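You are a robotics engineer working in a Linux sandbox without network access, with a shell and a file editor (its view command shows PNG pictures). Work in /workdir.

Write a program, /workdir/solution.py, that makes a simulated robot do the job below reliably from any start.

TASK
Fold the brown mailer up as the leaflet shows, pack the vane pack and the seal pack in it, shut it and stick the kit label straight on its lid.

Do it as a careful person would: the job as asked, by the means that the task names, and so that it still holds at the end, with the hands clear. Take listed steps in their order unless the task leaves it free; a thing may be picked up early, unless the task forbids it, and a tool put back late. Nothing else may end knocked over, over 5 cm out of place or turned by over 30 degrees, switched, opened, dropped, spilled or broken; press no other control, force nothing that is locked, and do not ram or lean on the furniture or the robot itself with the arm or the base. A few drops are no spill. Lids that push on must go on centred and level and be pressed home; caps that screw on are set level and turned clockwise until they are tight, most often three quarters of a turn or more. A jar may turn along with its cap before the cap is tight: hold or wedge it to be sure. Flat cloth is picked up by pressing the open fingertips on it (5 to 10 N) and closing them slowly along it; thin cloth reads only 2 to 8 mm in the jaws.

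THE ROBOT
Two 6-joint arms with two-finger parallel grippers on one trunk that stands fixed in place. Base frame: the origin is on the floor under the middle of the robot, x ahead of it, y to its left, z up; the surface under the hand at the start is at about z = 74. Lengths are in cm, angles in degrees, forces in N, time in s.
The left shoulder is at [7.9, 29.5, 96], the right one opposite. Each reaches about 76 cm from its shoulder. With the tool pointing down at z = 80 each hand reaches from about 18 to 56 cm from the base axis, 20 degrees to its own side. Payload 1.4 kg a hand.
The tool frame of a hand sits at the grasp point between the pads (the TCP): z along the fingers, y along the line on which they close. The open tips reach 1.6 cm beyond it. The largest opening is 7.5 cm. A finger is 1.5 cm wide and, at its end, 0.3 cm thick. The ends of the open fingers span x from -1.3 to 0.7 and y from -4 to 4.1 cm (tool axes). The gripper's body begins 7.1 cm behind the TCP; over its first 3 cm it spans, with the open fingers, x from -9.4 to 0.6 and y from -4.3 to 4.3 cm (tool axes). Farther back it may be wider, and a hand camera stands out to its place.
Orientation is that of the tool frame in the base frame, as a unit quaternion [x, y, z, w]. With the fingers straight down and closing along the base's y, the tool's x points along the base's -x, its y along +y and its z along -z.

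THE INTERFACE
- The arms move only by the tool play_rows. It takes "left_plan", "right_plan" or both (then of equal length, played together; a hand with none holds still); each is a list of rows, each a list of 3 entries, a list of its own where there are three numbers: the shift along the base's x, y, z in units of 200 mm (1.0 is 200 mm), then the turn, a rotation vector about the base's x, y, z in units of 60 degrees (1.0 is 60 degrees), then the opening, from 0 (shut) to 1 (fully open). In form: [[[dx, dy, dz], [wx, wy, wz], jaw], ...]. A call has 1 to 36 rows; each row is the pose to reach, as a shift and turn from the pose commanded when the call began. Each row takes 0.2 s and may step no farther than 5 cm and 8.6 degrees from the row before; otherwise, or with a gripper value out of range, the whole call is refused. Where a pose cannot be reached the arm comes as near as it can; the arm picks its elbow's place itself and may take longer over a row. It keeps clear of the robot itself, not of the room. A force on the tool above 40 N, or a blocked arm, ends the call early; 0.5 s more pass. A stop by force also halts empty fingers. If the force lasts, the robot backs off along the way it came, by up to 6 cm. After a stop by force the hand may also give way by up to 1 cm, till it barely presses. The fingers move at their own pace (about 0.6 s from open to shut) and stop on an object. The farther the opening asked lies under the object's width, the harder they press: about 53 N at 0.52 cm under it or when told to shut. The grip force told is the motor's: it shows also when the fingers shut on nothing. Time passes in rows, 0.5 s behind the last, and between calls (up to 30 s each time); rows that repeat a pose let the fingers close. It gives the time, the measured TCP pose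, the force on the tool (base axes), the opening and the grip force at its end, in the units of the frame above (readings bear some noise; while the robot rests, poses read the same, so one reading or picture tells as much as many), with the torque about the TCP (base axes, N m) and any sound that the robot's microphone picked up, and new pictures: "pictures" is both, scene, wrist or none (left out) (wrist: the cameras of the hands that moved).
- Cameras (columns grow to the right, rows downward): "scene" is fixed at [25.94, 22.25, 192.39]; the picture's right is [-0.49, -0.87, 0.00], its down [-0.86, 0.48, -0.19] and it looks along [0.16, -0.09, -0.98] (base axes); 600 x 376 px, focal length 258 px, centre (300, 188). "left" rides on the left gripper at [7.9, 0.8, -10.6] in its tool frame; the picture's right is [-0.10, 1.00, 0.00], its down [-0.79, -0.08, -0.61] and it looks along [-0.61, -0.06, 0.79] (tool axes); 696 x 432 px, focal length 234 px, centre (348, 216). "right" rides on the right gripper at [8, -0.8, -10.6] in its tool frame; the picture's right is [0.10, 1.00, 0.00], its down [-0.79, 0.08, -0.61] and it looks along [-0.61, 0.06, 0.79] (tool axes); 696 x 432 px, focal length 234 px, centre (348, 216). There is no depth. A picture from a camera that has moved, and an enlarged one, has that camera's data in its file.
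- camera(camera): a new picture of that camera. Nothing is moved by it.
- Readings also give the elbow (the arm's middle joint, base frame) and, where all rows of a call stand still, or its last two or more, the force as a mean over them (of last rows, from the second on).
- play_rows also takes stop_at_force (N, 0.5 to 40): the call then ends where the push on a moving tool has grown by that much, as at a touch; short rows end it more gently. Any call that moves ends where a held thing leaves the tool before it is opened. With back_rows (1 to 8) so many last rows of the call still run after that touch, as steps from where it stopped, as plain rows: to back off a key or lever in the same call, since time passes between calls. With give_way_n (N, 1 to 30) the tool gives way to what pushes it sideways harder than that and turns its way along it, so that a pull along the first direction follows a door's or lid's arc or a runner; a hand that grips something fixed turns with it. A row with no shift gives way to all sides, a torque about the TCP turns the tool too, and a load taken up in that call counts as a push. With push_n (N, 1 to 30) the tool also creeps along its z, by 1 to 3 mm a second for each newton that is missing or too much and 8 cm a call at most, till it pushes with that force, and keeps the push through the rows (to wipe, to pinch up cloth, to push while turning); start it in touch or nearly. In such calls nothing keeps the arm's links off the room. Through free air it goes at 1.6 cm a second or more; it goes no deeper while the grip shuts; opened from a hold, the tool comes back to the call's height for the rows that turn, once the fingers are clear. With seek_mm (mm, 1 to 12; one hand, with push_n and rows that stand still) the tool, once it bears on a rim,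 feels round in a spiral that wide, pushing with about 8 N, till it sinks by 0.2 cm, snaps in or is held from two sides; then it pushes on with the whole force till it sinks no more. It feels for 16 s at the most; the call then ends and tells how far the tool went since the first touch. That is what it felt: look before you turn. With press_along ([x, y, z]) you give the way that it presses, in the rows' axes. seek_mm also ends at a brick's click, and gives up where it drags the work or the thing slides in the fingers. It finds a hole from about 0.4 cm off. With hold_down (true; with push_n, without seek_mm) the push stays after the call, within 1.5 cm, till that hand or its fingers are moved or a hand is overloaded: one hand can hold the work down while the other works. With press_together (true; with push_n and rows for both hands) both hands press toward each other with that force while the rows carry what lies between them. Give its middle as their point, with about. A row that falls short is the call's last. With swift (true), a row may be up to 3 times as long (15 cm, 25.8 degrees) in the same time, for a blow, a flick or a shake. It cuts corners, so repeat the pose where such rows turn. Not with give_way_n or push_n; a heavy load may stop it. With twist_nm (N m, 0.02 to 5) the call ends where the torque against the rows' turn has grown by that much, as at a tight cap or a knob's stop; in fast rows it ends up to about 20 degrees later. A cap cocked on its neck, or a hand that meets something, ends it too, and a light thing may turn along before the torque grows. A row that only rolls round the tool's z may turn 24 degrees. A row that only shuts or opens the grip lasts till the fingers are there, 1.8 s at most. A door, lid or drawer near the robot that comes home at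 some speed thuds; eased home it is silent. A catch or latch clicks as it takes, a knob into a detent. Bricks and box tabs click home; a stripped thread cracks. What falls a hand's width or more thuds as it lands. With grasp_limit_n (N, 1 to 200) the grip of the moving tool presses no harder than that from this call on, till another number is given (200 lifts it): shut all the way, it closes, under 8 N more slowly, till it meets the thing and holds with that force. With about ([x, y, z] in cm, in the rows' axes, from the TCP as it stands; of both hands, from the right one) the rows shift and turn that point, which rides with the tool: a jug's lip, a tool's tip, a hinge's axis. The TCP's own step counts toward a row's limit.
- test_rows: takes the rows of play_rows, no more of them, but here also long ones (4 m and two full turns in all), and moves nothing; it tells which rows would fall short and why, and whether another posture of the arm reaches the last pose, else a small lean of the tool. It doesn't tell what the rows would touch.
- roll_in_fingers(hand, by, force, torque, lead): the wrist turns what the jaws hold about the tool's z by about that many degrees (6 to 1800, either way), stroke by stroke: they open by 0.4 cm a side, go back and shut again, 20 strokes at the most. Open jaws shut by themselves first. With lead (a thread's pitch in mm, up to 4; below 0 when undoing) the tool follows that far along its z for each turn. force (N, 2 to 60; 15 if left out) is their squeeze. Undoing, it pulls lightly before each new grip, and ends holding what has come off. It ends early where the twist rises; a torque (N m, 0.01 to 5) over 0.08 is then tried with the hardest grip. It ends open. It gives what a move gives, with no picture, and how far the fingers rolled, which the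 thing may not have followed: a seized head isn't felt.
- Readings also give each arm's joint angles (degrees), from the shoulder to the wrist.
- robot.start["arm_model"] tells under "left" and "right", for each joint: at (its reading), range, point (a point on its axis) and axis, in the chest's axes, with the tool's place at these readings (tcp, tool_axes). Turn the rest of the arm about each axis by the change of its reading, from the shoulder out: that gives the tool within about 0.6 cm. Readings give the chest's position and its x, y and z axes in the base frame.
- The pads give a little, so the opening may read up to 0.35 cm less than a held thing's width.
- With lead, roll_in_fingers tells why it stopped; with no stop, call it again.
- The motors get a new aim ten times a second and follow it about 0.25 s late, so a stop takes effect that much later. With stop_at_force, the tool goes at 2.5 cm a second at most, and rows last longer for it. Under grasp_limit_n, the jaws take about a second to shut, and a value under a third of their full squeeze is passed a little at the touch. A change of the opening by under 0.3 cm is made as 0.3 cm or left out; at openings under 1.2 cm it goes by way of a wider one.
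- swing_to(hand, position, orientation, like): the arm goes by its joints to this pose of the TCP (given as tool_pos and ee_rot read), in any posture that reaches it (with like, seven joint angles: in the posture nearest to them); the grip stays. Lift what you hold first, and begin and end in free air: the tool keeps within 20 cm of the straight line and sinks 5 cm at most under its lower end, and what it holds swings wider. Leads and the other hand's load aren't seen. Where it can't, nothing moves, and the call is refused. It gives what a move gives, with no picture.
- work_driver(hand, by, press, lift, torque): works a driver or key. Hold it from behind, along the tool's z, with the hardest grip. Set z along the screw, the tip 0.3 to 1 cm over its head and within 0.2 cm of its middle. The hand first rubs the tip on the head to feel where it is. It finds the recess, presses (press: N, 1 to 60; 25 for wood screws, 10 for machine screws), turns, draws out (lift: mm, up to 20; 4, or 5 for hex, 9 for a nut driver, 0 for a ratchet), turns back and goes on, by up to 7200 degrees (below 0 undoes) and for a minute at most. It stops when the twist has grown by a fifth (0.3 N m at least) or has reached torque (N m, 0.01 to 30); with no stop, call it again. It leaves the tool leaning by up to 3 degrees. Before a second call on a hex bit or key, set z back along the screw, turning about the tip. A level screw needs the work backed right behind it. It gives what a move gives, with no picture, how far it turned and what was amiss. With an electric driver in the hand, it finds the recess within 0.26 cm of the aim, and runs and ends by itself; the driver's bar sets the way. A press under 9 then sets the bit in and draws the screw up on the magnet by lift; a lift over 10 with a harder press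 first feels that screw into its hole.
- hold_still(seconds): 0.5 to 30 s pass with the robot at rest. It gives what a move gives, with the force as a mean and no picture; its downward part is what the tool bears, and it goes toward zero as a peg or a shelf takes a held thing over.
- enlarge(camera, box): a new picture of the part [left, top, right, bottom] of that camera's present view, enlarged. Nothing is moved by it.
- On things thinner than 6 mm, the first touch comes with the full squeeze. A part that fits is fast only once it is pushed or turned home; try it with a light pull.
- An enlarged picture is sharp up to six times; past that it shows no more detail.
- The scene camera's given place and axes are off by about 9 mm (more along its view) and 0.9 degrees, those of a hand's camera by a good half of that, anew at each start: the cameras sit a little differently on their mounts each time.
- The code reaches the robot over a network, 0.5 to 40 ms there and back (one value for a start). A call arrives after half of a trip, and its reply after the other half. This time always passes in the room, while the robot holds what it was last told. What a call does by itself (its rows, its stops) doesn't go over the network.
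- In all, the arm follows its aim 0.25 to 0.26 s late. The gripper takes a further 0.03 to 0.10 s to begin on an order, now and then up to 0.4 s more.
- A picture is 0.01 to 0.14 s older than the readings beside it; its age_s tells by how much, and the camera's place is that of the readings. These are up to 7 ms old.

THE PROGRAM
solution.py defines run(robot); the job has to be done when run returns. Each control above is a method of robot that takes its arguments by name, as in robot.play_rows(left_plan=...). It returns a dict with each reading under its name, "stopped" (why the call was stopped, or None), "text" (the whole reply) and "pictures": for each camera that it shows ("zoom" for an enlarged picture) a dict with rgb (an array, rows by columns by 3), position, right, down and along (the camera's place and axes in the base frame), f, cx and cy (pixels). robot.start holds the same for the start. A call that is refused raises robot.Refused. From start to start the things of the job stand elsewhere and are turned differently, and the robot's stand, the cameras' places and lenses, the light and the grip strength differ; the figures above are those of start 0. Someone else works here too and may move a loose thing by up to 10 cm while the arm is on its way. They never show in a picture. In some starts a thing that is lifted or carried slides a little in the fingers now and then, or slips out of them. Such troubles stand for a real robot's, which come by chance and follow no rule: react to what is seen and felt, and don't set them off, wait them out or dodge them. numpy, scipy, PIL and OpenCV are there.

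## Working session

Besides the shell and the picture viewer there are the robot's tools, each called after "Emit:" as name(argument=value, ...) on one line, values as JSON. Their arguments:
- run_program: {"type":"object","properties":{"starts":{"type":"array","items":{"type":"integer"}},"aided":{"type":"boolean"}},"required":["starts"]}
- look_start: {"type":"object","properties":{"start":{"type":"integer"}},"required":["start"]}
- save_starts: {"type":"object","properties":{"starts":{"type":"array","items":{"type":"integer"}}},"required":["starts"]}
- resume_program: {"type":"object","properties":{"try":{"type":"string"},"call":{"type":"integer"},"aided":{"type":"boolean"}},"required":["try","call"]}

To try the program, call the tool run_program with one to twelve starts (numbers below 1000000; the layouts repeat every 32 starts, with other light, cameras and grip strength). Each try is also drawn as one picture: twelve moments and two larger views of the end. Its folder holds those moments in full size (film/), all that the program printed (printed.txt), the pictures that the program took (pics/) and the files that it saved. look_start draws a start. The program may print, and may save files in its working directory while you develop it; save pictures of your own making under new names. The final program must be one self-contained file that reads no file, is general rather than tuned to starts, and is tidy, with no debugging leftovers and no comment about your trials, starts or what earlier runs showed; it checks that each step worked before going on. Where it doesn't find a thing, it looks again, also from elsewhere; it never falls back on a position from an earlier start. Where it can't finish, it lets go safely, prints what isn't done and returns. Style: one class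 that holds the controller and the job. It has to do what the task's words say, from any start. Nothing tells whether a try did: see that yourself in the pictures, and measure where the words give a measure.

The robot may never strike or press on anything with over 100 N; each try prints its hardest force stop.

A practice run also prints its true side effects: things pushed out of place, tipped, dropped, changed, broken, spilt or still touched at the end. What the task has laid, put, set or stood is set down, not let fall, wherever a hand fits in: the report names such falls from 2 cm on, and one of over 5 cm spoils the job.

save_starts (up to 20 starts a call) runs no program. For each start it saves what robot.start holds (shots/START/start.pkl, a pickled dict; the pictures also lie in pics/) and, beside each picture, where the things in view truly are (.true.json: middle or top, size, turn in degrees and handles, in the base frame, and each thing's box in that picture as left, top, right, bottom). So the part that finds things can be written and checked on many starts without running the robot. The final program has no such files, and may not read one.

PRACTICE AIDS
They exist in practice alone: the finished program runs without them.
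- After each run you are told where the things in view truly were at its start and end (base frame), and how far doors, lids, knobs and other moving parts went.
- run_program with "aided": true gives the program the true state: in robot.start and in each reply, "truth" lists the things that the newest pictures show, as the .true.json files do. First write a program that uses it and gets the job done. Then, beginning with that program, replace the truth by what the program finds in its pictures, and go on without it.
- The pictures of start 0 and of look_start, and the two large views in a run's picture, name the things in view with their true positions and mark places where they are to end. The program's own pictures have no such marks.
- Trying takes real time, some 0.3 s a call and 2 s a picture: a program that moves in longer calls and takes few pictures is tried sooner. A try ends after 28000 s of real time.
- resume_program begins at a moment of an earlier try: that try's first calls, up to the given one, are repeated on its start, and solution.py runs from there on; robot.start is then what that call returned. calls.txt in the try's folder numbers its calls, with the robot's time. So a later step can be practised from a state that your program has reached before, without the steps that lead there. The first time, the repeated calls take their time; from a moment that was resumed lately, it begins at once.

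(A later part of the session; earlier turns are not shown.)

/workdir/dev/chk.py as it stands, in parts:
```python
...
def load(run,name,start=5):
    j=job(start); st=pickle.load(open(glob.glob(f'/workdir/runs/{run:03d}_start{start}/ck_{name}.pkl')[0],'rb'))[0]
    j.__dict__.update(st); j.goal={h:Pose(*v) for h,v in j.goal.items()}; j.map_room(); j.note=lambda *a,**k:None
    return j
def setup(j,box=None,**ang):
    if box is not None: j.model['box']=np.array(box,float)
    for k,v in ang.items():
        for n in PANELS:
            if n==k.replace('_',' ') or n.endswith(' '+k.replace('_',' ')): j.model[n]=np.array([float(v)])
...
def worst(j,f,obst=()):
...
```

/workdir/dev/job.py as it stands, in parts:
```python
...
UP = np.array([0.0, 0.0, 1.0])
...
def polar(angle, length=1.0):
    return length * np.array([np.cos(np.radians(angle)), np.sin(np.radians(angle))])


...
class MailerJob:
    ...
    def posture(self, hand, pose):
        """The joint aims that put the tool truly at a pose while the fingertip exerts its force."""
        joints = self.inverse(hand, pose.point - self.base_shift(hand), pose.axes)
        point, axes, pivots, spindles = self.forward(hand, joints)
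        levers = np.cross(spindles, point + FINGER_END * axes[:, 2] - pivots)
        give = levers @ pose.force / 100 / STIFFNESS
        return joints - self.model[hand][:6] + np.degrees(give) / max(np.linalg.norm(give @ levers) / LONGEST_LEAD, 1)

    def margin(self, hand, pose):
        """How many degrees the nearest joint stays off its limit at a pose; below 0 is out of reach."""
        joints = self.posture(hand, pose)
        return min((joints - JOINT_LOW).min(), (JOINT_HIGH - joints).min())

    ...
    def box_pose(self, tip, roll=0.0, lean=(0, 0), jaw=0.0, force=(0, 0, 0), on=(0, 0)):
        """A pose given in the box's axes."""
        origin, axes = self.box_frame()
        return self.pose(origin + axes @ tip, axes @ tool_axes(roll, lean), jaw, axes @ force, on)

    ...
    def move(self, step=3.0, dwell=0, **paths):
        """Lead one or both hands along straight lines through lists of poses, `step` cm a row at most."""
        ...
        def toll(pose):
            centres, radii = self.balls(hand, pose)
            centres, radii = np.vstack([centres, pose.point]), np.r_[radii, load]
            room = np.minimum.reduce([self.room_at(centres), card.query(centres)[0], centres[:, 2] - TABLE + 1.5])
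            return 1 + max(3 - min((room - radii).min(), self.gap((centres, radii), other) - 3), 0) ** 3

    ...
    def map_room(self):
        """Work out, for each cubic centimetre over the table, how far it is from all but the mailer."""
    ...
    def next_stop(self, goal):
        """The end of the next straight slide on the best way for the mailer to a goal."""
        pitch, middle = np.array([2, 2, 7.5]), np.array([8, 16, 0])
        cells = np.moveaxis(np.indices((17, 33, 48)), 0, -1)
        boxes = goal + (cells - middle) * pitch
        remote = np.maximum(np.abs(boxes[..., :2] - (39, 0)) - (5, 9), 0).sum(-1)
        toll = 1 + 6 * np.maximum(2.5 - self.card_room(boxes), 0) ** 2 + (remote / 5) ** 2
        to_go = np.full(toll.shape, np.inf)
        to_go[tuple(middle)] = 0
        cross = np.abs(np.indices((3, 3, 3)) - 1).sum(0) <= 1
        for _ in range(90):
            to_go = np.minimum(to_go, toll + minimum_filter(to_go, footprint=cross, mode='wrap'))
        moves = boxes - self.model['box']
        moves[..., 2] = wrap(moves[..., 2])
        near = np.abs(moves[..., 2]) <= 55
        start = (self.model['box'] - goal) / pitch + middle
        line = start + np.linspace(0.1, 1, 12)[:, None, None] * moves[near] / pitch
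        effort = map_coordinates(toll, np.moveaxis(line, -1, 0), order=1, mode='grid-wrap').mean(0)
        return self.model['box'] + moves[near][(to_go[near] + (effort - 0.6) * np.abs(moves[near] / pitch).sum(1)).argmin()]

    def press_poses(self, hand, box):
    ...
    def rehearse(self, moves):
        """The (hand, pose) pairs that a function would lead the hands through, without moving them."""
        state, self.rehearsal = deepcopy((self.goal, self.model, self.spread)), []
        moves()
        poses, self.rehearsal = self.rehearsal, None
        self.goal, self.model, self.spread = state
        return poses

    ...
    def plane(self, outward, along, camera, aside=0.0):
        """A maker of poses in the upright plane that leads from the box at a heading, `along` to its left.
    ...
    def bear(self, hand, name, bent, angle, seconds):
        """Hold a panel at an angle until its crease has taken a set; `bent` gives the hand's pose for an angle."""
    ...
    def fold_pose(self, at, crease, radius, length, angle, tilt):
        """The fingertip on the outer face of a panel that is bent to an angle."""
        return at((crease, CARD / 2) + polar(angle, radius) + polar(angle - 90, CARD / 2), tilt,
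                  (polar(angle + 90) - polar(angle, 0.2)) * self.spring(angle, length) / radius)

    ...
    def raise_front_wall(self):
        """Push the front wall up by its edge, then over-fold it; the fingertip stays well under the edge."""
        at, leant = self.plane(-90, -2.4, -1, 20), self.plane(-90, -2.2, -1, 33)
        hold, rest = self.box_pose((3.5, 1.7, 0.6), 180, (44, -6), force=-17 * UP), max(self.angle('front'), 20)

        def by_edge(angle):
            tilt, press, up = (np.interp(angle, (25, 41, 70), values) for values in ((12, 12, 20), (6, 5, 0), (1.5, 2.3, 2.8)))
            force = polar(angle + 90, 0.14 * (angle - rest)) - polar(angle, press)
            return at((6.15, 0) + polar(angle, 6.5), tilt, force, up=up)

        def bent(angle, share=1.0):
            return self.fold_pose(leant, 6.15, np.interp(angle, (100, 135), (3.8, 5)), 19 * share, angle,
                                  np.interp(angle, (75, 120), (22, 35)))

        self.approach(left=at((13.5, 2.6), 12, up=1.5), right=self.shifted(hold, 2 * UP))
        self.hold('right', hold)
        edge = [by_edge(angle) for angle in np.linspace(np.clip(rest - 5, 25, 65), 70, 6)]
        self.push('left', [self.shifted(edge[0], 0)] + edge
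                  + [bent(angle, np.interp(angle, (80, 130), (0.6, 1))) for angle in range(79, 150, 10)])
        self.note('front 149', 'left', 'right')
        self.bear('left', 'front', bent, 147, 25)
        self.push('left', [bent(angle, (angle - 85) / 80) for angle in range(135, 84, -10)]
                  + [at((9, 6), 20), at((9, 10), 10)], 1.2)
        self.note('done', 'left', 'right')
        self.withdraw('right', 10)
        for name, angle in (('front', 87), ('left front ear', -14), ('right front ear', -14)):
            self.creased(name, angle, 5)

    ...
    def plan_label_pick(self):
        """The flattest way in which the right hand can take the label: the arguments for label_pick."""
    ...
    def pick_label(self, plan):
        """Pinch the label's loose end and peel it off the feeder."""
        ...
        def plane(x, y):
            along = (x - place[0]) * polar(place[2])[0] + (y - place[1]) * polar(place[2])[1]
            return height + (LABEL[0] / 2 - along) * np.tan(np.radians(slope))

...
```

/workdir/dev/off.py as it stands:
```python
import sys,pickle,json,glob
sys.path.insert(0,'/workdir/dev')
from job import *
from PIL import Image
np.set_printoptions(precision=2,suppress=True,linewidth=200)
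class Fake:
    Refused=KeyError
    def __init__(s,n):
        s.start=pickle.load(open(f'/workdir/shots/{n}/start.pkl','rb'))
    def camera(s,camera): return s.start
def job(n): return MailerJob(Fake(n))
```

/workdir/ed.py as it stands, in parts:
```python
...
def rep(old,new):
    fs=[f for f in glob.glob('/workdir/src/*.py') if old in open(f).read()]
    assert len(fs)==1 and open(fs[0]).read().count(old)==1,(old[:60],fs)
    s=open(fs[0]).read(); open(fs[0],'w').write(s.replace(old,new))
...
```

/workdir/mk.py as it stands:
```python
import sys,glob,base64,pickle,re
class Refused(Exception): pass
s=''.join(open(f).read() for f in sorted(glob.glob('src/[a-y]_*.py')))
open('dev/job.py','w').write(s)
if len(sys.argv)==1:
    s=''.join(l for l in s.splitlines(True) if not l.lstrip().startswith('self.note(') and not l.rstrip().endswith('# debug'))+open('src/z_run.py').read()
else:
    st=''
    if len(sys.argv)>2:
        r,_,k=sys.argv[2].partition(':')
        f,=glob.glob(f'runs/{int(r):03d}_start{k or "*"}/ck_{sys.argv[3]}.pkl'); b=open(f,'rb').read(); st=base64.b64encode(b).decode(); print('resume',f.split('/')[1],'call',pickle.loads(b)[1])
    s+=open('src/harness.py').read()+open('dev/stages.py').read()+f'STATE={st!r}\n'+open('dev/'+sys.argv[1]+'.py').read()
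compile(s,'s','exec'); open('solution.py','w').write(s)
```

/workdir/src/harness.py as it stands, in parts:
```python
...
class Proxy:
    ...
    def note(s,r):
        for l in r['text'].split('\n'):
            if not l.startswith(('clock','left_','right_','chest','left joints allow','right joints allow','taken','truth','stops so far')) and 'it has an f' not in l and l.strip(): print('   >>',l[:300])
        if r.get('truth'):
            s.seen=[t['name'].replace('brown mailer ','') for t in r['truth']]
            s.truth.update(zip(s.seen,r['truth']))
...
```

Emit:
resume_program(try="098_start3", call=299, aided=true)

```text
start 3: the program ran to its end; ended at 509 s after 41 calls; force stops 0; side effects: none; picture: runs/105_start3/film.png
truly, at the start (base frame, cm): brown mailer middle [41.6, 1.1, 74.1], turned -24.0 degrees; vane pack middle [36.5, 34.0, 74.9], turned -152.0 degrees; brown mailer inside top [41.8, 1.5, 74.3], turned -24.0 degrees; seal pack middle [53.9, 39.1, 74.8], turned -122.0 degrees; kit label middle [29.6, -37.2, 81.5], turned -76.0 degrees; label feeder middle [32.8, -36.4, 77.7], turned -76.0 degrees; brown mailer left back ear middle [34.2, 14.6, 74.1], turned to 0.0 degrees (shut 90.0, open 0.0); brown mailer left inner wall middle [23.2, 9.3, 74.1], turned to 0.0 degrees (shut 90.0, open 0.0); brown mailer left wall top middle [26.4, 7.9, 74.1], turned to 0.0 degrees (shut 90.0, open 0.0); brown mailer left lid wing middle [39.0, 22.8, 74.1], turned to 0.0 degrees (shut 90.0, open 0.0); brown mailer left outer wall middle [29.7, 6.4, 74.1], turned to 0.0 degrees (shut 90.0, open 0.0); brown mailer back wall middle [45.4, 9.7, 74.1], turned to -0.0 degrees (shut 90.0, open 0.0); brown mailer left front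 ear middle [26.7, -2.4, 74.1], turned to -0.0 degrees (shut 90.0, open 0.0); brown mailer lid middle [49.2, 18.2, 74.1], turned to -0.0 degrees (shut 90.0, open 0.0); brown mailer tuck flap middle [52.8, 26.3, 74.1], turned to -0.0 degrees (shut 90.0, open 0.0); brown mailer front wall middle [37.8, -7.4, 74.1], turned to 0.0 degrees (shut 90.0, open 0.0)
truly, at the end (base frame, cm): brown mailer middle [43.7, 0.1, 74.1], turned -100.0 degrees; vane pack middle [40.0, 54.3, 74.9], turned -180.0 degrees; brown mailer inside top [44.1, 0.0, 74.3], turned -100.0 degrees; seal pack middle [28.2, 54.5, 74.8], turned 180.0 degrees; kit label middle [29.6, -37.2, 81.5], turned -76.0 degrees; label feeder middle [32.8, -36.4, 77.7], turned -76.0 degrees; brown mailer right inner wall middle [40.1, -19.8, 74.2], turned to -0.0 degrees (shut 90.0, open 0.0); brown mailer right wall top middle [40.7, -16.3, 74.2], turned to 0.1 degrees (shut 90.0, open 0.0); brown mailer left front ear middle [37.4, 13.7, 76.1], turned to 0.0 degrees (shut 90.0, open 0.0); brown mailer left inner wall middle [47.3, 20.0, 74.2], turned to -0.0 degrees (shut 90.0, open 0.0); brown mailer right lid wing middle [49.6, -12.3, 86.6], turned to 0.1 degrees (shut 90.0, open 0.0); brown mailer right front ear middle [33.1, -10.4, 76.1], turned to 0.0 degrees (shut 90.0, open 0.0); brown mailer left wall top middle [46.6, 16.5, 74.2], turned to 0.0 degrees (shut 90.0, open 0.0); brown mailer right outer wall middle [41.4, -12.8, 74.2], turned to 0.1 degrees (shut 90.0, open 0.0); brown mailer right back ear middle [48.7, -13.1, 77.1], turned to -14.5 degrees (shut 90.0, open 0.0); brown mailer left outer wall middle [46.0, 13.0, 74.2], turned to 0.0 degrees (shut 90.0, open 0.0)
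truly, parts that move: brown mailer left back ear turns from 90 (shut) to 0 (open) degrees: 0 at the start, -14.5 to 0 on the way, -14.5 at the end; brown mailer left inner wall turns from 90 (shut) to 0 (open) degrees: 0 at the start, 0 to 0 on the way, -0 at the end; brown mailer left wall top turns from 90 (shut) to 0 (open) degrees: 0 at the start, 0 to 0 on the way, 0 at the end; brown mailer left lid wing turns from 90 (shut) to 0 (open) degrees: 0 at the start, 0 to 0.2 on the way, 0.2 at the end; brown mailer left outer wall turns from 90 (shut) to 0 (open) degrees: 0 at the start, 0 to 0 on the way, 0 at the end; brown mailer back wall turns from 90 (shut) to 0 (open) degrees: -0 at the start, -0 to 83 on the way, 81.3 at the end; brown mailer left front ear turns from 90 (shut) to 0 (open) degrees: -0 at the start, -0 to -0 on the way, 0 at the end; brown mailer lid turns from 90 (shut) to 0 (open) degrees: -0 at the start, -0 to 0.1 on the way, 0.1 at the end
```

```bash
cd /workdir && cat runs/105_start3/out.txt | sed -E "s/ tilt 0//; s/  +/ /g; s/\[ /[/g; s/ (flap|lbe|rbe|back)=[-0-9?]+//g" | cut -c1-200
```

```text
===== raising the front wall clock 441
here [42.15 -0.55 -90.17] 2.8
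stray 0.0
452 #305 0 front=25 box [42.1, -0.3] -90.0 l [-2.55 -11.77 1.26] want [-2.4 -12.33 1.15] F [-4.58 -6.61 2.2 ] w 0.0
453 #307 2 front=32 box [42.1, -0.3] -90.0 l [-2.59 -11.38 2.01] want [-2.4 -11.17 1.98] F [-4.48 -7.51 -0.3 ] w 0.0
454 #309 4 front=46 box [42.1, -0.3] -91.0 l [-2.68 -10.15 3.24] want [-2.4 -9.32 2.91] F [-4.07 -11.81 4.2 ] w 0.0
456 #311 6 front=79 box [42.4, -0.3] -91.0 l [-2.12 -6.45 4.36] want [-2.2 -7.3 3.73] F [1.71 -3.59 3.4 ] w 0.0
457 #313 8 front=74 box [43.2, 0.0] -97.0 l [-3.28 -5.47 3.42] want [-2.2 -5.97 3.78] F [-2.18 -5.81 2.1 ] w 0.0
458 #315 10 front=71 box [43.6, 0.1] -99.0 l [-4.25 -4.77 2.3 ] want [-2.2 -4.37 3.95] F [0.71 -3.6 3.6 ] w 0.0
459 #317 12 front=70 box [43.7, 0.1] -100.0 l [-5.28 -4.72 0.42] want [-2.2 -2.72 3.37] F [-7.27 -11.42 13.5 ] w 0.0
460 #319 14 front=71 box [43.7, 0.1] -100.0 l [-5.24 -4.81 0.26] want [-2.2 -2.19 2.68] F [-8.05 -15.52 23.4 ] w 0.0
460 #320 front 149 front=71 box [43.7, 0.1] -100.0 l [-5.24 -4.81 0.26] want [-2.2 -2.19 2.68] F [-8.05 -15.52 23.4 ] w 0.0 r [3.8 1.85 0.4 ] want [3.5 1.7 0.6] F [1.91 -2.49 15.9 ] w 0.0
496 #331 done front=39 box [43.7, 0.1] -100.0 l [-2.42 -9.3 9.95] want [-2.4 -9.3 9.95] F [1.1 1.1 1.2] w 0.0 r [3.81 1.85 0.44] want [3.5 1.7 0.6] F [0.4 -1.4 17.2] w 0.0
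drift False [0.07 0.18 -0.33 0.25 0.09 0.25 9. 0.04 0.07 0.06] [-0.09 -0.09 -0.07 0.2 0.01 -0.11 9. -0.06 -0.01 0.08]
scan front 86.0 50 151.1
LOOK 13 #338 box [43.7 -0.1 -100.1] err [0. -0.2 -0.1] front=40/39/81/14 lfe=-13/0/-14 rfe=-13/0/-14
CHECKPOINT look13 call 339 clock 508.5
508 #340 END front=39? box [43.7, 0.1] -100.0
real 70 cpu 5
```

```bash
cd /workdir && cat > /tmp/t.py <<'E'
import sys; sys.path.insert(0,'/workdir/dev')
from chk import *
j=load(98,'look12',3)
def moves(px,hx,hy,lean,aside,aside2,hl=-6):
    self=j
    at, leant = self.plane(-90, px, -1, aside), self.plane(-90, px, -1, aside2)
    hold, rest = self.box_pose((hx, hy, 0.6), 180, (lean, hl), force=-17 * UP), 25
    def by_edge(angle):
            tilt, press, up = (np.interp(angle, (25, 41, 70), values) for values in ((12, 12, 20), (6, 5, 0), (1.5, 2.3, 2.8)))
            force = polar(angle + 90, 0.14 * (angle - rest)) - polar(angle, press)
            return at((6.15, 0) + polar(angle, 6.5), tilt, force, up=up)
    def bent(angle, share=1.0):
            return self.fold_pose(leant, 6.15, np.interp(angle, (100, 135), (4.5, 5)), 19 * share, angle,
                                  np.interp(angle, (75, 120), (22, 35)))
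    self.move(right=hold); self.move(left=[by_edge(a) for a in (25,45,70)]+[bent(a) for a in range(79,160,10)])
for b in ((41,0,-90),(41,8,-80)):
  setup(j,b,top=0,inner=0)
  for a in ((-1,4.5,1.7,44,20,33),(2.5,4.5,1.7,44,20,33),(2.5,4.5,1.7,44,30,38),(3.3,4.5,1.7,44,30,38),(3.3,4.5,1.2,44,30,42,-3),(4.5,4.5,1.7,44,35,45)):
    print(b,a,worst(j,lambda:moves(*a),['back','lid','flap','left wing','right wing','left back ear','right back ear']))
E
python /tmp/t.py
```

```text
(41, 0, -90) (-1, 4.5, 1.7, 44, 20, 33) margin 31.1 l[-1 -4  4] | room 3.2 l[ -1 -12   1]wrist | card_r 0.3 r[4 2 1]motor | table 1.3 r[4 2 1]cam | gap 6.0 l[-1 -8  3]f2/fin | card_l 7.7 l[-1 -2  2]f1
(41, 0, -90) (2.5, 4.5, 1.7, 44, 20, 33) margin 37.6 l[ 2 -4  4] | room 3.2 l[  3 -12   1]wrist | card_r 0.3 r[4 2 1]motor | table 1.3 r[4 2 1]cam | gap 3.2 l[ 3 -8  3]f2/fin | card_l 7.7 l[ 2 -2  2]f1
(41, 0, -90) (2.5, 4.5, 1.7, 44, 30, 38) margin 34.4 l[ 2 -4  4] | room 3.1 l[  3 -12   1]wrist | card_r 0.3 r[4 2 1]motor | table 1.3 r[4 2 1]cam | gap 3.1 l[ 3 -8  3]f1/fin | card_l 7.7 l[ 2 -2  2]f1
(41, 0, -90) (3.3, 4.5, 1.7, 44, 30, 38) margin 35.9 l[ 3 -4  4] | room 3.1 l[  3 -12   1]wrist | card_r 0.3 r[4 2 1]motor | table 1.3 r[4 2 1]cam | gap 2.5 l[ 3 -8  3]f1/fin | card_l 7.7 l[ 3 -2  2]f1
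(41, 0, -90) (3.3, 4.5, 1.2, 44, 30, 42, -3) margin 33.7 l[ 3 -4  4] | room 3.1 l[  3 -12   1]wrist | card_r -0.3 r[4 1 1]motor | table 1.3 r[4 1 1]cam | gap 2.6 l[ 3 -8  3]f1/fin | card_l 7.7 l[ 3 -2  2]f1
(41, 0, -90) (4.5, 4.5, 1.7, 44, 35, 45) margin 34.4 l[ 5 -4  4] | room 3.1 l[  5 -12   1]wrist | card_r 0.3 r[4 2 1]motor | table 1.3 r[4 2 1]cam | gap 1.5 l[ 4 -8  3]f1/fin | card_l 7.5 l[ 4 -2  2]cam
(41, 8, -80) (-1, 4.5, 1.7, 44, 20, 33) margin 20.2 l[-1 -4  4] | room 2.9 l[ -1 -12   1]wrist | card_r 0.2 r[4 2 1]motor | table 1.3 r[4 2 1]cam | gap 6.3 l[-1 -8  3]f2/fin | card_l 7.7 l[-1 -2  2]f1
(41, 8, -80) (2.5, 4.5, 1.7, 44, 20, 33) margin 26.7 l[ 3 -4  4] | room 3.5 l[  3 -12   1]wrist | card_r 0.2 r[4 2 1]motor | table 1.3 r[4 2 1]cam | gap 3.3 l[ 2 -8  3]f1/fin | card_l 7.7 l[ 2 -2  2]f1
(41, 8, -80) (2.5, 4.5, 1.7, 44, 30, 38) margin 23.4 l[ 3 -4  4] | room 2.9 l[  3 -12   1]wrist | card_r 0.2 r[4 2 1]motor | table 1.3 r[4 2 1]cam | gap 3.2 l[ 2 -8  3]f1/fin | card_l 7.7 l[ 2 -2  2]f1
(41, 8, -80) (3.3, 4.5, 1.7, 44, 30, 38) margin 24.9 l[ 3 -4  4] | room 3.0 l[  3 -12   1]wrist | card_r 0.2 r[4 2 1]motor | table 1.3 r[4 2 1]cam | gap 2.6 l[ 3 -8  3]f1/fin | card_l 7.7 l[ 3 -2  2]f1
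(41, 8, -80) (3.3, 4.5, 1.2, 44, 30, 42, -3) margin 22.6 l[ 3 -4  4] | room 3.0 l[ 3 -4  4]fa1 | card_r -0.4 r[4 1 1]motor | table 1.3 r[4 1 1]cam | gap 2.7 l[ 3 -8  3]f1/fin | card_l 7.7 l[ 3 -2  2]f1
(41, 8, -80) (4.5, 4.5, 1.7, 44, 35, 45) margin 23.3 l[ 5 -4  4] | room 2.8 l[ 5 -4  4]fa1 | card_r 0.2 r[4 2 1]motor | table 1.3 r[4 2 1]cam | gap 1.6 l[ 4 -8  3]f1/fin | card_l 7.5 l[ 4 -2  2]cam
```

```bash
cd /workdir && cat > /tmp/e.py <<'E'
from ed import *
rep("(3.5, 1.7, 0.6), 180, (44, -6), force=-17 * UP","(4.5, 1.7, 0.6), 180, (44, -6), force=-20 * UP")
rep("self.plane(-90, -2.4, -1, 20), self.plane(-90, -2.2, -1, 33)","self.plane(-90, 3.6, -1, 22), self.plane(-90, 3.8, -1, 33)")
rep("(100, 135), (3.8, 5)","(100, 135), (4.5, 5)")
rep("(1.5, 2.3, 2.8)","(1.5, 2, 2.2)")
rep("(80, 130), (0.6, 1)","(80, 120), (0.7, 1)")
E
PYTHONPATH=. python /tmp/e.py;  python mk.py x26 98:3 look13
```

```text
resume 098_start3 call 324
```

Emit:
resume_program(try="098_start3", call=324, aided=true)

```text
start 3: the program ran to its end; ended at 576 s after 41 calls; force stops 0; side effects: none; picture: runs/106_start3/film.png
truly, at the start (base frame, cm): brown mailer middle [41.6, 1.1, 74.1], turned -24.0 degrees; vane pack middle [36.5, 34.0, 74.9], turned -152.0 degrees; brown mailer inside top [41.8, 1.5, 74.3], turned -24.0 degrees; seal pack middle [53.9, 39.1, 74.8], turned -122.0 degrees; kit label middle [29.6, -37.2, 81.5], turned -76.0 degrees; label feeder middle [32.8, -36.4, 77.7], turned -76.0 degrees; brown mailer left back ear middle [34.2, 14.6, 74.1], turned to 0.0 degrees (shut 90.0, open 0.0); brown mailer left inner wall middle [23.2, 9.3, 74.1], turned to 0.0 degrees (shut 90.0, open 0.0); brown mailer left wall top middle [26.4, 7.9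, 74.1], turned to 0.0 degrees (shut 90.0, open 0.0); brown mailer left lid wing middle [39.0, 22.8, 74.1], turned to 0.0 degrees (shut 90.0, open 0.0); brown mailer left outer wall middle [29.7, 6.4, 74.1], turned to 0.0 degrees (shut 90.0, open 0.0); brown mailer back wall middle [45.4, 9.7, 74.1], turned to -0.0 degrees (shut 90.0, open 0.0); brown mailer left front ear middle [26.7, -2.4, 74.1], turned to -0.0 degrees (shut 90.0, open 0.0); brown mailer lid middle [49.2, 18.2, 74.1], turned to -0.0 degrees (shut 90.0, open 0.0); brown mailer tuck flap middle [52.8, 26.3, 74.1], turned to -0.0 degrees (shut 90.0, open 0.0); brown mailer front wall middle [37.8, -7.4, 74.1], turned to 0.0 degrees (shut 90.0, open 0.0)
truly, at the end (base frame, cm): brown mailer middle [44.1, -0.7, 74.1], turned -99.0 degrees; vane pack middle [40.0, 54.3, 74.9], turned -180.0 degrees; brown mailer inside top [44.5, -0.8, 74.3], turned -99.0 degrees; seal pack middle [28.2, 54.5, 74.8], turned 180.0 degrees; kit label middle [29.6, -37.2, 81.5], turned -76.0 degrees; label feeder middle [32.8, -36.4, 77.7], turned -76.0 degrees; brown mailer right inner wall middle [41.0, -20.7, 74.2], turned to -0.0 degrees (shut 90.0, open 0.0); brown mailer right wall top middle [41.5, -17.2, 74.2], turned to 0.2 degrees (shut 90.0, open 0.0); brown mailer right front ear middle [34.9, -11.3, 77.3], turned to -30.4 degrees (shut 90.0, open 0.0); brown mailer left inner wall middle [47.2, 19.2, 74.2], turned to -0.0 degrees (shut 90.0, open 0.0); brown mailer left front ear middle [38.6, 12.1, 77.3], turned to -30.4 degrees (shut 90.0, open 0.0); brown mailer right lid wing middle [50.4, -13.0, 86.6], turned to 0.1 degrees (shut 90.0, open 0.0); brown mailer right outer wall middle [42.1, -13.7,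 74.2], turned to 0.0 degrees (shut 90.0, open 0.0); brown mailer left wall top middle [46.7, 15.8, 74.2], turned to -0.0 degrees (shut 90.0, open 0.0); brown mailer right back ear middle [49.4, -13.9, 77.1], turned to -14.5 degrees (shut 90.0, open 0.0); brown mailer left outer wall middle [46.1, 12.2, 74.2], turned to 0.0 degrees (shut 90.0, open 0.0)
truly, parts that move: brown mailer left back ear turns from 90 (shut) to 0 (open) degrees: 0 at the start, -14.5 to 0 on the way, -14.5 at the end; brown mailer left inner wall turns from 90 (shut) to 0 (open) degrees: 0 at the start, 0 to 0 on the way, -0 at the end; brown mailer left wall top turns from 90 (shut) to 0 (open) degrees: 0 at the start, 0 to 0 on the way, -0 at the end; brown mailer left lid wing turns from 90 (shut) to 0 (open) degrees: 0 at the start, 0 to 0 on the way, 0 at the end; brown mailer left outer wall turns from 90 (shut) to 0 (open) degrees: 0 at the start, 0 to 0.2 on the way, 0 at the end; brown mailer back wall turns from 90 (shut) to 0 (open) degrees: -0 at the start, -0 to 80.9 on the way, 80.9 at the end; brown mailer left front ear turns from 90 (shut) to 0 (open) degrees: -0 at the start, -55.6 to -0 on the way, -30.4 at the end; brown mailer lid turns from 90 (shut) to 0 (open) degrees: -0 at the start, -0 to 0.1 on the way, 0.1 at the end
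```

```bash
cd /workdir && cat runs/106_start3/out.txt | sed -E "s/ tilt 0//; s/  +/ /g; s/\[ /[/g; s/ (flap|lbe|rbe|back)=[-0-9?]+//g" | cut -c1-200;  python mk.py x26 98:3 look12
```

```text
===== raising the front wall clock 509
here [44.14 -0.95 -98.87] 3.7
stray 0.0
520 #330 0 front=51 box [44.1, -0.8] -99.0 l [3.06 -10.61 1.92] want [3.6 -10.93 2.51] F [-5.35 -5.29 0.8 ] w 0.0
521 #332 2 front=55 box [44.1, -0.8] -99.0 l [3.16 -9.67 2.84] want [3.6 -9.97 3.13] F [0.56 -0.32 -1.3 ] w 0.0
522 #334 4 front=66 box [44.1, -0.8] -99.0 l [3.33 -8.41 3.66] want [3.6 -8.9 3.6] F [2.69 0.93 -1.6 ] w 0.0
524 #336 6 front=86 box [44.1, -0.7] -99.0 l [3.61 -6.31 4.78] want [3.8 -7.43 4.42] F [1.75 -0.84 -2.1 ] w 0.0
525 #338 8 front=104 box [44.1, -0.7] -99.0 l [3.46 -5.11 4.66] want [3.8 -5.86 4.47] F [1.7 -2.47 2.9 ] w 0.0
526 #340 10 front=128 box [44.1, -0.7] -99.0 l [3.03 -3.76 3.74] want [3.8 -4.21 4.23] F [2.84 -0.67 3.4 ] w 0.0
527 #342 12 front=140 lfe=-9 rfe=-9 box [44.1, -0.7] -99.0 l [3.07 -3.29 2.97] want [3.8 -2.72 3.37] F [-2.02 -5.88 12.4 ] w 0.0
528 #344 14 front=146 lfe=-23 rfe=-23 box [44.1, -0.7] -99.0 l [3.05 -3.1 2.51] want [3.8 -2.19 2.68] F [-3.77 -10.2 19.1 ] w 0.0
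528 #345 front 149 front=146 lfe=-24 rfe=-24 box [44.1, -0.7] -99.0 l [3.05 -3.1 2.51] want [3.8 -2.19 2.68] F [-3.77 -10.2 19.1 ] w 0.0 r [4.88 1.35 0.4 ] want [4.5 1.7 0.6] F [2.93 -1.26 17.9 ] w 0.
563 #356 done front=92 lfe=-30 rfe=-30 box [44.1, -0.7] -99.0 l [3.58 -9.3 9.93] want [3.6 -9.3 9.95] F [-4.48 -4.34 -0.4 ] w 0.0 r [4.24 1.32 0.43] want [4.5 1.7 0.6] F [-0.72 -1.23 15.2 ] w 0.0
drift False [-0.24 -0.12 -0.08 -0.23 -0.14 -0.35 9. 0.12 -0. 0.05] [-0.02 -0.22 0.11 -0.02 0.1 0.13 9. -0.06 0.01 0.05]
LOOK 14 #363 box [44.2 -0.9 -98.7] err [0.1 -0.2 0.3] front=88/92/81/14 lfe=-14/-30/-14 rfe=-15/-30/-14
CHECKPOINT look14 call 364 clock 575.6
576 #365 END front=92? lfe=-30 rfe=-30 box [44.1, -0.7] -99.0
real 75 cpu 4
resume 098_start3 call 299
```

Emit:
resume_program(try="098_start3", call=299, aided=true)

```text
start 3: the program ran to its end; ended at 511 s after 41 calls; force stops 0; side effects: none; picture: runs/107_start3/film.png
truly, at the start (base frame, cm): brown mailer middle [41.6, 1.1, 74.1], turned -24.0 degrees; vane pack middle [36.5, 34.0, 74.9], turned -152.0 degrees; brown mailer inside top [41.8, 1.5, 74.3], turned -24.0 degrees; seal pack middle [53.9, 39.1, 74.8], turned -122.0 degrees; kit label middle [29.6, -37.2, 81.5], turned -76.0 degrees; label feeder middle [32.8, -36.4, 77.7], turned -76.0 degrees; brown mailer left back ear middle [34.2, 14.6, 74.1], turned to 0.0 degrees (shut 90.0, open 0.0); brown mailer left inner wall middle [23.2, 9.3, 74.1], turned to 0.0 degrees (shut 90.0, open 0.0); brown mailer left wall top middle [26.4, 7.9, 74.1], turned to 0.0 degrees (shut 90.0, open 0.0); brown mailer left lid wing middle [39.0, 22.8, 74.1], turned to 0.0 degrees (shut 90.0, open 0.0); brown mailer left outer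 wall middle [29.7, 6.4, 74.1], turned to 0.0 degrees (shut 90.0, open 0.0); brown mailer back wall middle [45.4, 9.7, 74.1], turned to -0.0 degrees (shut 90.0, open 0.0); brown mailer left front ear middle [26.7, -2.4, 74.1], turned to -0.0 degrees (shut 90.0, open 0.0); brown mailer lid middle [49.2, 18.2, 74.1], turned to -0.0 degrees (shut 90.0, open 0.0); brown mailer tuck flap middle [52.8, 26.3, 74.1], turned to -0.0 degrees (shut 90.0, open 0.0); brown mailer front wall middle [37.8, -7.4, 74.1], turned to 0.0 degrees (shut 90.0, open 0.0)
truly, at the end (base frame, cm): brown mailer middle [42.1, -0.3, 74.1], turned -90.0 degrees; vane pack middle [40.0, 54.3, 74.9], turned -180.0 degrees; brown mailer inside top [42.5, -0.3, 74.3], turned -90.0 degrees; seal pack middle [28.2, 54.5, 74.8], turned 180.0 degrees; kit label middle [29.6, -37.2, 81.5], turned -76.0 degrees; label feeder middle [32.8, -36.4, 77.7], turned -76.0 degrees; brown mailer right inner wall middle [42.0, -20.5, 74.2], turned to -0.0 degrees (shut 90.0, open 0.0); brown mailer left inner wall middle [42.2, 19.9, 74.2], turned to -0.0 degrees (shut 90.0, open 0.0); brown mailer right wall top middle [42.0, -17.0, 74.2], turned to 0.2 degrees (shut 90.0, open 0.0); brown mailer right front ear middle [34.5, -12.0, 77.4], turned to -34.3 degrees (shut 90.0, open 0.0); brown mailer left front ear middle [34.7, 11.5, 77.4], turned to -34.3 degrees (shut 90.0, open 0.0); brown mailer left wall top middle [42.2, 16.4, 74.2], turned to -0.0 degrees (shut 90.0, open 0.0); brown mailer right lid wing middle [49.6, -11.5, 86.6], turned to 0.1 degrees (shut 90.0, open 0.0); brown mailer right outer wall middle [42.0, -13.4, 74.2], turned to 0.1 degrees (shut 90.0, open 0.0); brown mailer left lid wing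 middle [49.7, 10.7, 86.6], turned to 0.2 degrees (shut 90.0, open 0.0); brown mailer left outer wall middle [42.2, 12.8, 74.2], turned to 0.0 degrees (shut 90.0, open 0.0)
truly, parts that move: brown mailer left back ear turns from 90 (shut) to 0 (open) degrees: 0 at the start, -14.6 to 0 on the way, -14.5 at the end; brown mailer left inner wall turns from 90 (shut) to 0 (open) degrees: 0 at the start, 0 to 0 on the way, -0 at the end; brown mailer left wall top turns from 90 (shut) to 0 (open) degrees: 0 at the start, 0 to 0 on the way, -0 at the end; brown mailer left lid wing turns from 90 (shut) to 0 (open) degrees: 0 at the start, 0 to 0.2 on the way, 0.2 at the end; brown mailer left outer wall turns from 90 (shut) to 0 (open) degrees: 0 at the start, 0 to 0 on the way, 0 at the end; brown mailer back wall turns from 90 (shut) to 0 (open) degrees: -0 at the start, -0 to 83.7 on the way, 83.6 at the end; brown mailer left front ear turns from 90 (shut) to 0 (open) degrees: -0 at the start, -61.5 to -0 on the way, -34.3 at the end; brown mailer lid turns from 90 (shut) to 0 (open) degrees: -0 at the start, -0 to -0 on the way, 0 at the end
```

```bash
cd /workdir && cat runs/107_start3/out.txt | sed -E "s/ tilt 0//; s/  +/ /g; s/\[ /[/g; s/ (flap|lbe|rbe|back)=[-0-9?]+//g" | cut -c1-200
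```

```text
===== raising the front wall clock 441
here [42.15 -0.55 -90.17] 2.8
stray 0.0
453 #305 0 front=25 box [42.1, -0.3] -90.0 l [3.45 -11.74 1.25] want [3.6 -12.33 1.15] F [-3.38 -5.61 2.5 ] w 0.0
454 #307 2 front=35 box [42.1, -0.3] -90.0 l [3.44 -11.16 2.3 ] want [3.6 -11.17 2.31] F [-0.48 -5.1 -1.6 ] w 0.0
455 #309 4 front=56 box [42.1, -0.3] -90.0 l [3.42 -9.28 3.97] want [3.6 -9.37 3.42] F [-2.78 -6.81 3.5 ] w 0.0
457 #311 6 front=78 box [42.1, -0.3] -90.0 l [3.58 -6.84 4.82] want [3.8 -7.43 4.42] F [1.51 -3.7 -0.2 ] w 0.0
458 #313 8 front=104 box [42.1, -0.3] -90.0 l [3.49 -5.03 4.7 ] want [3.8 -5.86 4.47] F [1.61 -3.6 4.7 ] w 0.0
459 #315 10 front=128 box [42.1, -0.3] -90.0 l [2.98 -3.74 3.75] want [3.8 -4.21 4.23] F [-1.19 -4.4 6.2 ] w 0.0
460 #317 12 front=141 lfe=-11 rfe=-11 box [42.1, -0.3] -90.0 l [2.98 -3.16 2.93] want [3.8 -2.72 3.37] F [-1.08 -7.8 13.1 ] w 0.0
461 #319 14 front=146 lfe=-25 rfe=-25 box [42.1, -0.3] -90.0 l [3.01 -3.02 2.52] want [3.8 -2.19 2.68] F [-4.37 -10.21 20.1 ] w 0.0
461 #320 front 149 front=146 lfe=-25 rfe=-25 box [42.1, -0.3] -90.0 l [3.01 -3.02 2.52] want [3.8 -2.19 2.68] F [-4.37 -10.21 20.1 ] w 0.0 r [4.51 1.05 0.43] want [4.5 1.7 0.6] F [0.91 -1.9 16.9 ] w 0
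496 #331 done front=93 lfe=-34 rfe=-34 box [42.1, -0.3] -90.0 l [3.6 -9.27 9.97] want [3.6 -9.3 9.95] F [2.7 0.71 -0.8 ] w 0.0 r [4.13 1.26 0.43] want [4.5 1.7 0.6] F [-0.7 -0.5 16.4] w 0.0
drift False [-0. -0.07 -0.32 0.36 0.02 0.13 9. 0.01 0.01 0.17] [-0.1 -0.11 0.16 -0.09 -0.07 -0.11 9. -0.04 -0.01 -0.01]
scan left front ear -14.0 -30 0.9
scan right front ear -14.0 -30 0.8
LOOK 13 #338 box [42.2 -0.5 -90.2] err [0.1 -0.2 -0.2] front=92/93/84/14 lfe=-34/-34/-14 rfe=-33/-34/-14
CHECKPOINT look13 call 339 clock 510.6
511 #340 END front=93? lfe=-34 rfe=-34 box [42.1, -0.3] -90.0
real 80 cpu 6
```

```bash
cd /workdir && cat > /tmp/e.py <<'E'
from ed import *
rep("self.bear('left', 'front', bent, 147, 25)","self.bear('left', 'front', bent, 143, 25)")
rep("for angle in range(79, 150, 10)])\n        self.note('front 149'","for angle in range(80, 141, 10)])\n        self.note('front 140'")
E
PYTHONPATH=. python /tmp/e.py; python mk.py; nproc; free -g | head -2; export OMP_NUM_THREADS=1 OPENBLAS_NUM_THREADS=1; seq 0 15 | timeout 570 xargs -P $(nproc) -I{} sh -c 'python dev/mock.py q {} > /tmp/mock_{}.txt 2>&1'; for i in $(seq 0 15); do echo "$i: $(grep -cE '^Trouble' /tmp/mock_$i.txt) $(grep -E '^Trouble|^Not|Error' /tmp/mock_$i.txt | sort | uniq -c | cut -c1-150) $(tail -1 /tmp/mock_$i.txt)"; done
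```

```text
2
               total        used        free      shared  buff/cache   available
Mem:               3           0           3           0           0           3
0: 0  start 0 clock 921 calls 395
1: 4       1 Not done: turning in the right ears, and all after it (it has not worked in several tries).
      4 Trouble with turning in the right ears: the mailer does not follow the fingers. start 1 clock 1083 calls 438
2: 0  start 2 clock 913 calls 397
3: 4       1 Not done: sticking the label on, and all after it (it has not worked in several tries).
      4 Trouble with sticking the label on: a pose is out of reach. start 3 clock 837 calls 397
4: 0  start 4 clock 910 calls 389
5: 0  start 5 clock 923 calls 394
6: 0  
7:   
8:   
9:   
10:   
11:   
12:   
13:   
14:   
15:   grep: /tmp/mock_7.txt: No such file or directory
grep: /tmp/mock_7.txt: No such file or directory
tail: cannot open '/tmp/mock_7.txt' for reading: No such file or directory
grep: /tmp/mock_8.txt: No such file or directory
grep: /tmp/mock_8.txt: No such file or directory
tail: cannot open '/tmp/mock_8.txt' for reading: No such file or directory
grep: /tmp/mock_9.txt: No such file or directory
grep: /tmp/mock_9.txt: No such file or directory
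tail: cannot open '/tmp/mock_9.txt' for reading: No such file or directory
grep: /tmp/mock_10.txt: No such file or directory
grep: /tmp/mock_10.txt: No such file or directory
tail: cannot open '/tmp/mock_10.txt' for reading: No such file or directory
grep: /tmp/mock_11.txt: No such file or directory
grep: /tmp/mock_11.txt: No such file or directory
tail: cannot open '/tmp/mock_11.txt' for reading: No such file or directory
grep: /tmp/mock_12.txt: No such file or directory
grep: /tmp/mock_12.txt: No such file or directory
tail: cannot open '/tmp/mock_12.txt' for reading: No such file or directory
grep: /tmp/mock_13.txt: No such file or directory
grep: /tmp/mock_13.txt: No such file or directory
tail: cannot open '/tmp/mock_13.txt' for reading: No such file or directory
grep: /tmp/mock_14.txt: No such file or directory
grep: /tmp/mock_14.txt: No such file or directory
tail: cannot open '/tmp/mock_14.txt' for reading: No such file or directory
grep: /tmp/mock_15.txt: No such file or directory
grep: /tmp/mock_15.txt: No such file or directory
tail: cannot open '/tmp/mock_15.txt' for reading: No such file or directory
```

```bash
cd /workdir && cp dev/job.py /tmp/job_bg.py; export OMP_NUM_THREADS=1 OPENBLAS_NUM_THREADS=1; cat /tmp/mock_1.txt | grep -v "^drift\|^lacks\|^stray" | cut -c1-150 | head -50; grep -A12 "shutting" /tmp/mock_3.txt | cut -c1-150; python - <<'E'
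import json,glob
for n in range(16):
    T={}
    for f in glob.glob(f'/workdir/shots/{n}/pics/*.true.json'):
        d=json.load(open(f)); T.update({t['name']:t for t in (d if isinstance(d,list) else d['things'])})
    print(n,*[f"{k[:5]} {T[k]['centre'][0]:.0f},{T[k]['centre'][1]:.0f},{T[k]['yaw']+o:.0f}" for k,o in(('brown mailer',0),('kit label',90),('vane pack',0),('seal pack',0))],[k for k in T if 'mailer' not in k and k not in('kit label','vane pack','seal pack','label feeder')])
E
```

```text
== putting the seal pack aside 0s cpu 0 box [ 45.  14. -56.]
== putting the vane pack aside 17s cpu 1 box [ 45.  14. -56.]
here [ 45.1  13.5 -56. ] -9
place [37.  8.  6.] 2.1
== raising the back wall 153s cpu 12 box [37.  8.  6.]
here [37.  8.  6.] -9
place [ 49.  10. -78.] 2.3
== raising the front wall 69s cpu 9 box [ 49.  10. -78.]
here [ 49.  10. -78.] 1.0
place [ 43.  14. -84.] 2.1
== turning in the left ears 83s cpu 9 box [ 43.  14. -84.]
here [ 43.  14. -84.] 2.1
== locking the left side 55s cpu 1 box [ 43.  14. -84.]
here [ 43.  14. -84.] -0.8
place [ 43.  22. -90.] 2.4
Trouble with turning in the right ears: the mailer does not follow the fingers.
here [ 43.  16. -90.] -0.7
place [ 43.  22. -90.] 2.4
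Trouble with turning in the right ears: the mailer does not follow the fingers.
here [ 43.  16. -90.] -0.7
place [ 43.  22. -90.] 2.4
Trouble with turning in the right ears: the mailer does not follow the fingers.
here [ 43.  16. -90.] -0.7
place [ 43.  22. -90.] 2.4
Trouble with turning in the right ears: the mailer does not follow the fingers.
Not done: turning in the right ears, and all after it (it has not worked in several tries).
start 1 clock 1083 calls 438
== shutting the lid 66s cpu 4 box [ 39.   0. -90.]
label scene [-15. -15.   0.] 0.0
label left [-15. -15.   0.] 0.0
label right [-15. -15.   0.] 0.0
plan ((45, 90), 20, 0)
here [ 39.   0. -90.] -9
place [ 43.   9. -63.] 7.7
lacks [0. 0.] [0. 0.]
Trouble with sticking the label on: a pose is out of reach.
plan ((45, 90), 20, 0)
here [ 43.   9. -63.] 7.7
Trouble with sticking the label on: a pose is out of reach.
plan ((45, 90), 20, 0)
0 brown 46,-4,41 kit l 48,-28,-31 vane  27,42,-76 seal  55,36,-16 []
1 brown 45,14,-56 kit l 38,-20,19 vane  36,47,18 seal  46,50,-76 []
2 brown 34,1,-71 kit l 36,-33,21 vane  30,43,-9 seal  33,33,112 []
3 brown 42,1,-24 kit l 30,-37,14 vane  36,34,-152 seal  54,39,-122 []
4 brown 45,-2,-125 kit l 59,-38,-5 vane  37,27,-117 seal  53,34,84 []
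5 brown 39,-1,-93 kit l 56,-31,-29 vane  37,36,-81 seal  54,22,74 []
6 brown 41,10,-135 kit l 45,-30,-7 vane  38,34,63 seal  27,32,-102 []
7 brown 47,-5,-39 kit l 50,-37,12 vane  31,20,-42 seal  37,34,-23 []
8 brown 44,7,-4 kit l 38,-16,-21 vane  26,29,-146 seal  40,48,-45 []
9 brown 45,7,-4 kit l 63,-16,4 vane  38,48,-159 seal  54,43,60 []
10 brown 46,-2,102 kit l 51,-32,-1 vane  33,27,134 seal  59,37,-146 []
11 brown 36,9,-98 kit l 54,-25,28 vane  37,40,-164 seal  53,51,-48 []
12 brown 40,13,106 kit l 38,-25,5 vane  61,30,91 seal  44,45,-40 []
13 brown 29,14,-84 kit l 56,-13,9 vane  50,36,33 seal  39,52,-45 []
14 brown 34,-7,-105 kit l 51,-35,-13 vane  36,29,-91 seal  49,18,-97 []
15 brown 38,6,-164 kit l 44,-32,0 vane  37,42,104 seal  59,24,58 []
```

```bash
cd /workdir && cat > /tmp/e.py <<'E'
from ed import *
rep("        to_go[tuple(middle)] = 0\n","        to_go[tuple(middle)] = toll[tuple(middle)]\n")
rep("np.linspace(0.1, 1, 12)[:, None, None]","np.linspace(0.04, 0.96, 12)[:, None, None]")
rep("""        return self.model['box'] + moves[near][(to_go[near] + (effort - 0.6) * np.abs(moves[near] / pitch).sum(1)).argmin()]
""","""        costs = (to_go - toll / 2)[near] + (0.9 * effort - 0.5) * np.abs(moves[near] / pitch).sum(1)
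        return self.model['box'] + moves[near][costs.argmin()]
""")
E
PYTHONPATH=. python /tmp/e.py; python mk.py; cat > /tmp/t.py <<'E'
import sys; sys.path.insert(0,'/workdir/dev')
from chk import *
j=load(98,'look12',3)
print(j.things)
for lab in ((29.6,-37.2,14),(36,-33,21),(38,-20,19),(38,-16,-21),(38,-25,5),(63,-16,4),(56,-13,9),(59,-38,-5),(28,-25,0),(30,-42,-25)):
    j.things['label']=np.array(lab,float); j.map_room()
    setup(j,(43,9,-63),front=90,back=90,lid=90,flap=90,wing=90,ear=90,outer=90,top=90,inner=90)
    plan=j.plan_label_pick()
    seq=j.rehearse(lambda:j.pick_label(plan))
    print(lab,plan,[round(j.margin(h,p)) for h,p in seq],j.posture(*seq[-1]).round())
E
python /tmp/t.py
```

```text
{'label': array([ 29.8, -37.4,  15. ]), 'seal pack': array([27.75, 54.15, -0.5 ]), 'vane pack': array([39.63, 54.13,  0.  ])}
(29.6, -37.2, 14) ((45, 90), 20, 0) [4, 7, 7, 2, -8] [-61.  38. 104.  94. -55. -59.]
(36, -33, 21) ((45, 90), 25, np.int64(90)) [11, 19, 19, 13, 2] [-44.  36.  99.  84. -59. -40.]
(38, -20, 19) ((45, 90), 15, np.int64(90)) [11, 11, 11, 11, 11] [-25.  19. 132.  26. -75.   6.]
(38, -16, -21) ((-15, -90), 15, np.int64(-90)) [13, 12, 12, 13, 13] [61. 40. 99. 68. 73. 25.]
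(38, -25, 5) ((45, 90), 15, np.int64(90)) [11, 12, 12, 11, 11] [-35.  12. 144.   9. -75.  20.]
(63, -16, 4) ((0, -90), 15, 0) [18, 24, 24, 26, 32] [ 25.  36. 122. -49.  20. -84.]
(56, -13, 9) ((-15, -90), 15, 0) [24, 28, 28, 31, 42] [ 41.  33. 124. -43.  44. -74.]
(59, -38, -5) ((15, 90), 15, np.int64(90)) [27, 23, 23, 26, 37] [-28.  32. 127. -48. -37.  79.]
(28, -25, 0) ((90, -90), 15, np.int64(90)) [7, 11, 11, 9, -4] [-48.  29. 133.  90. -41. 104.]
(30, -42, -25) ((-75, 90), 15, np.int64(-90)) [7, 6, 6, 7, -4] [  26.   30.  128.   90.   51. -109.]
```

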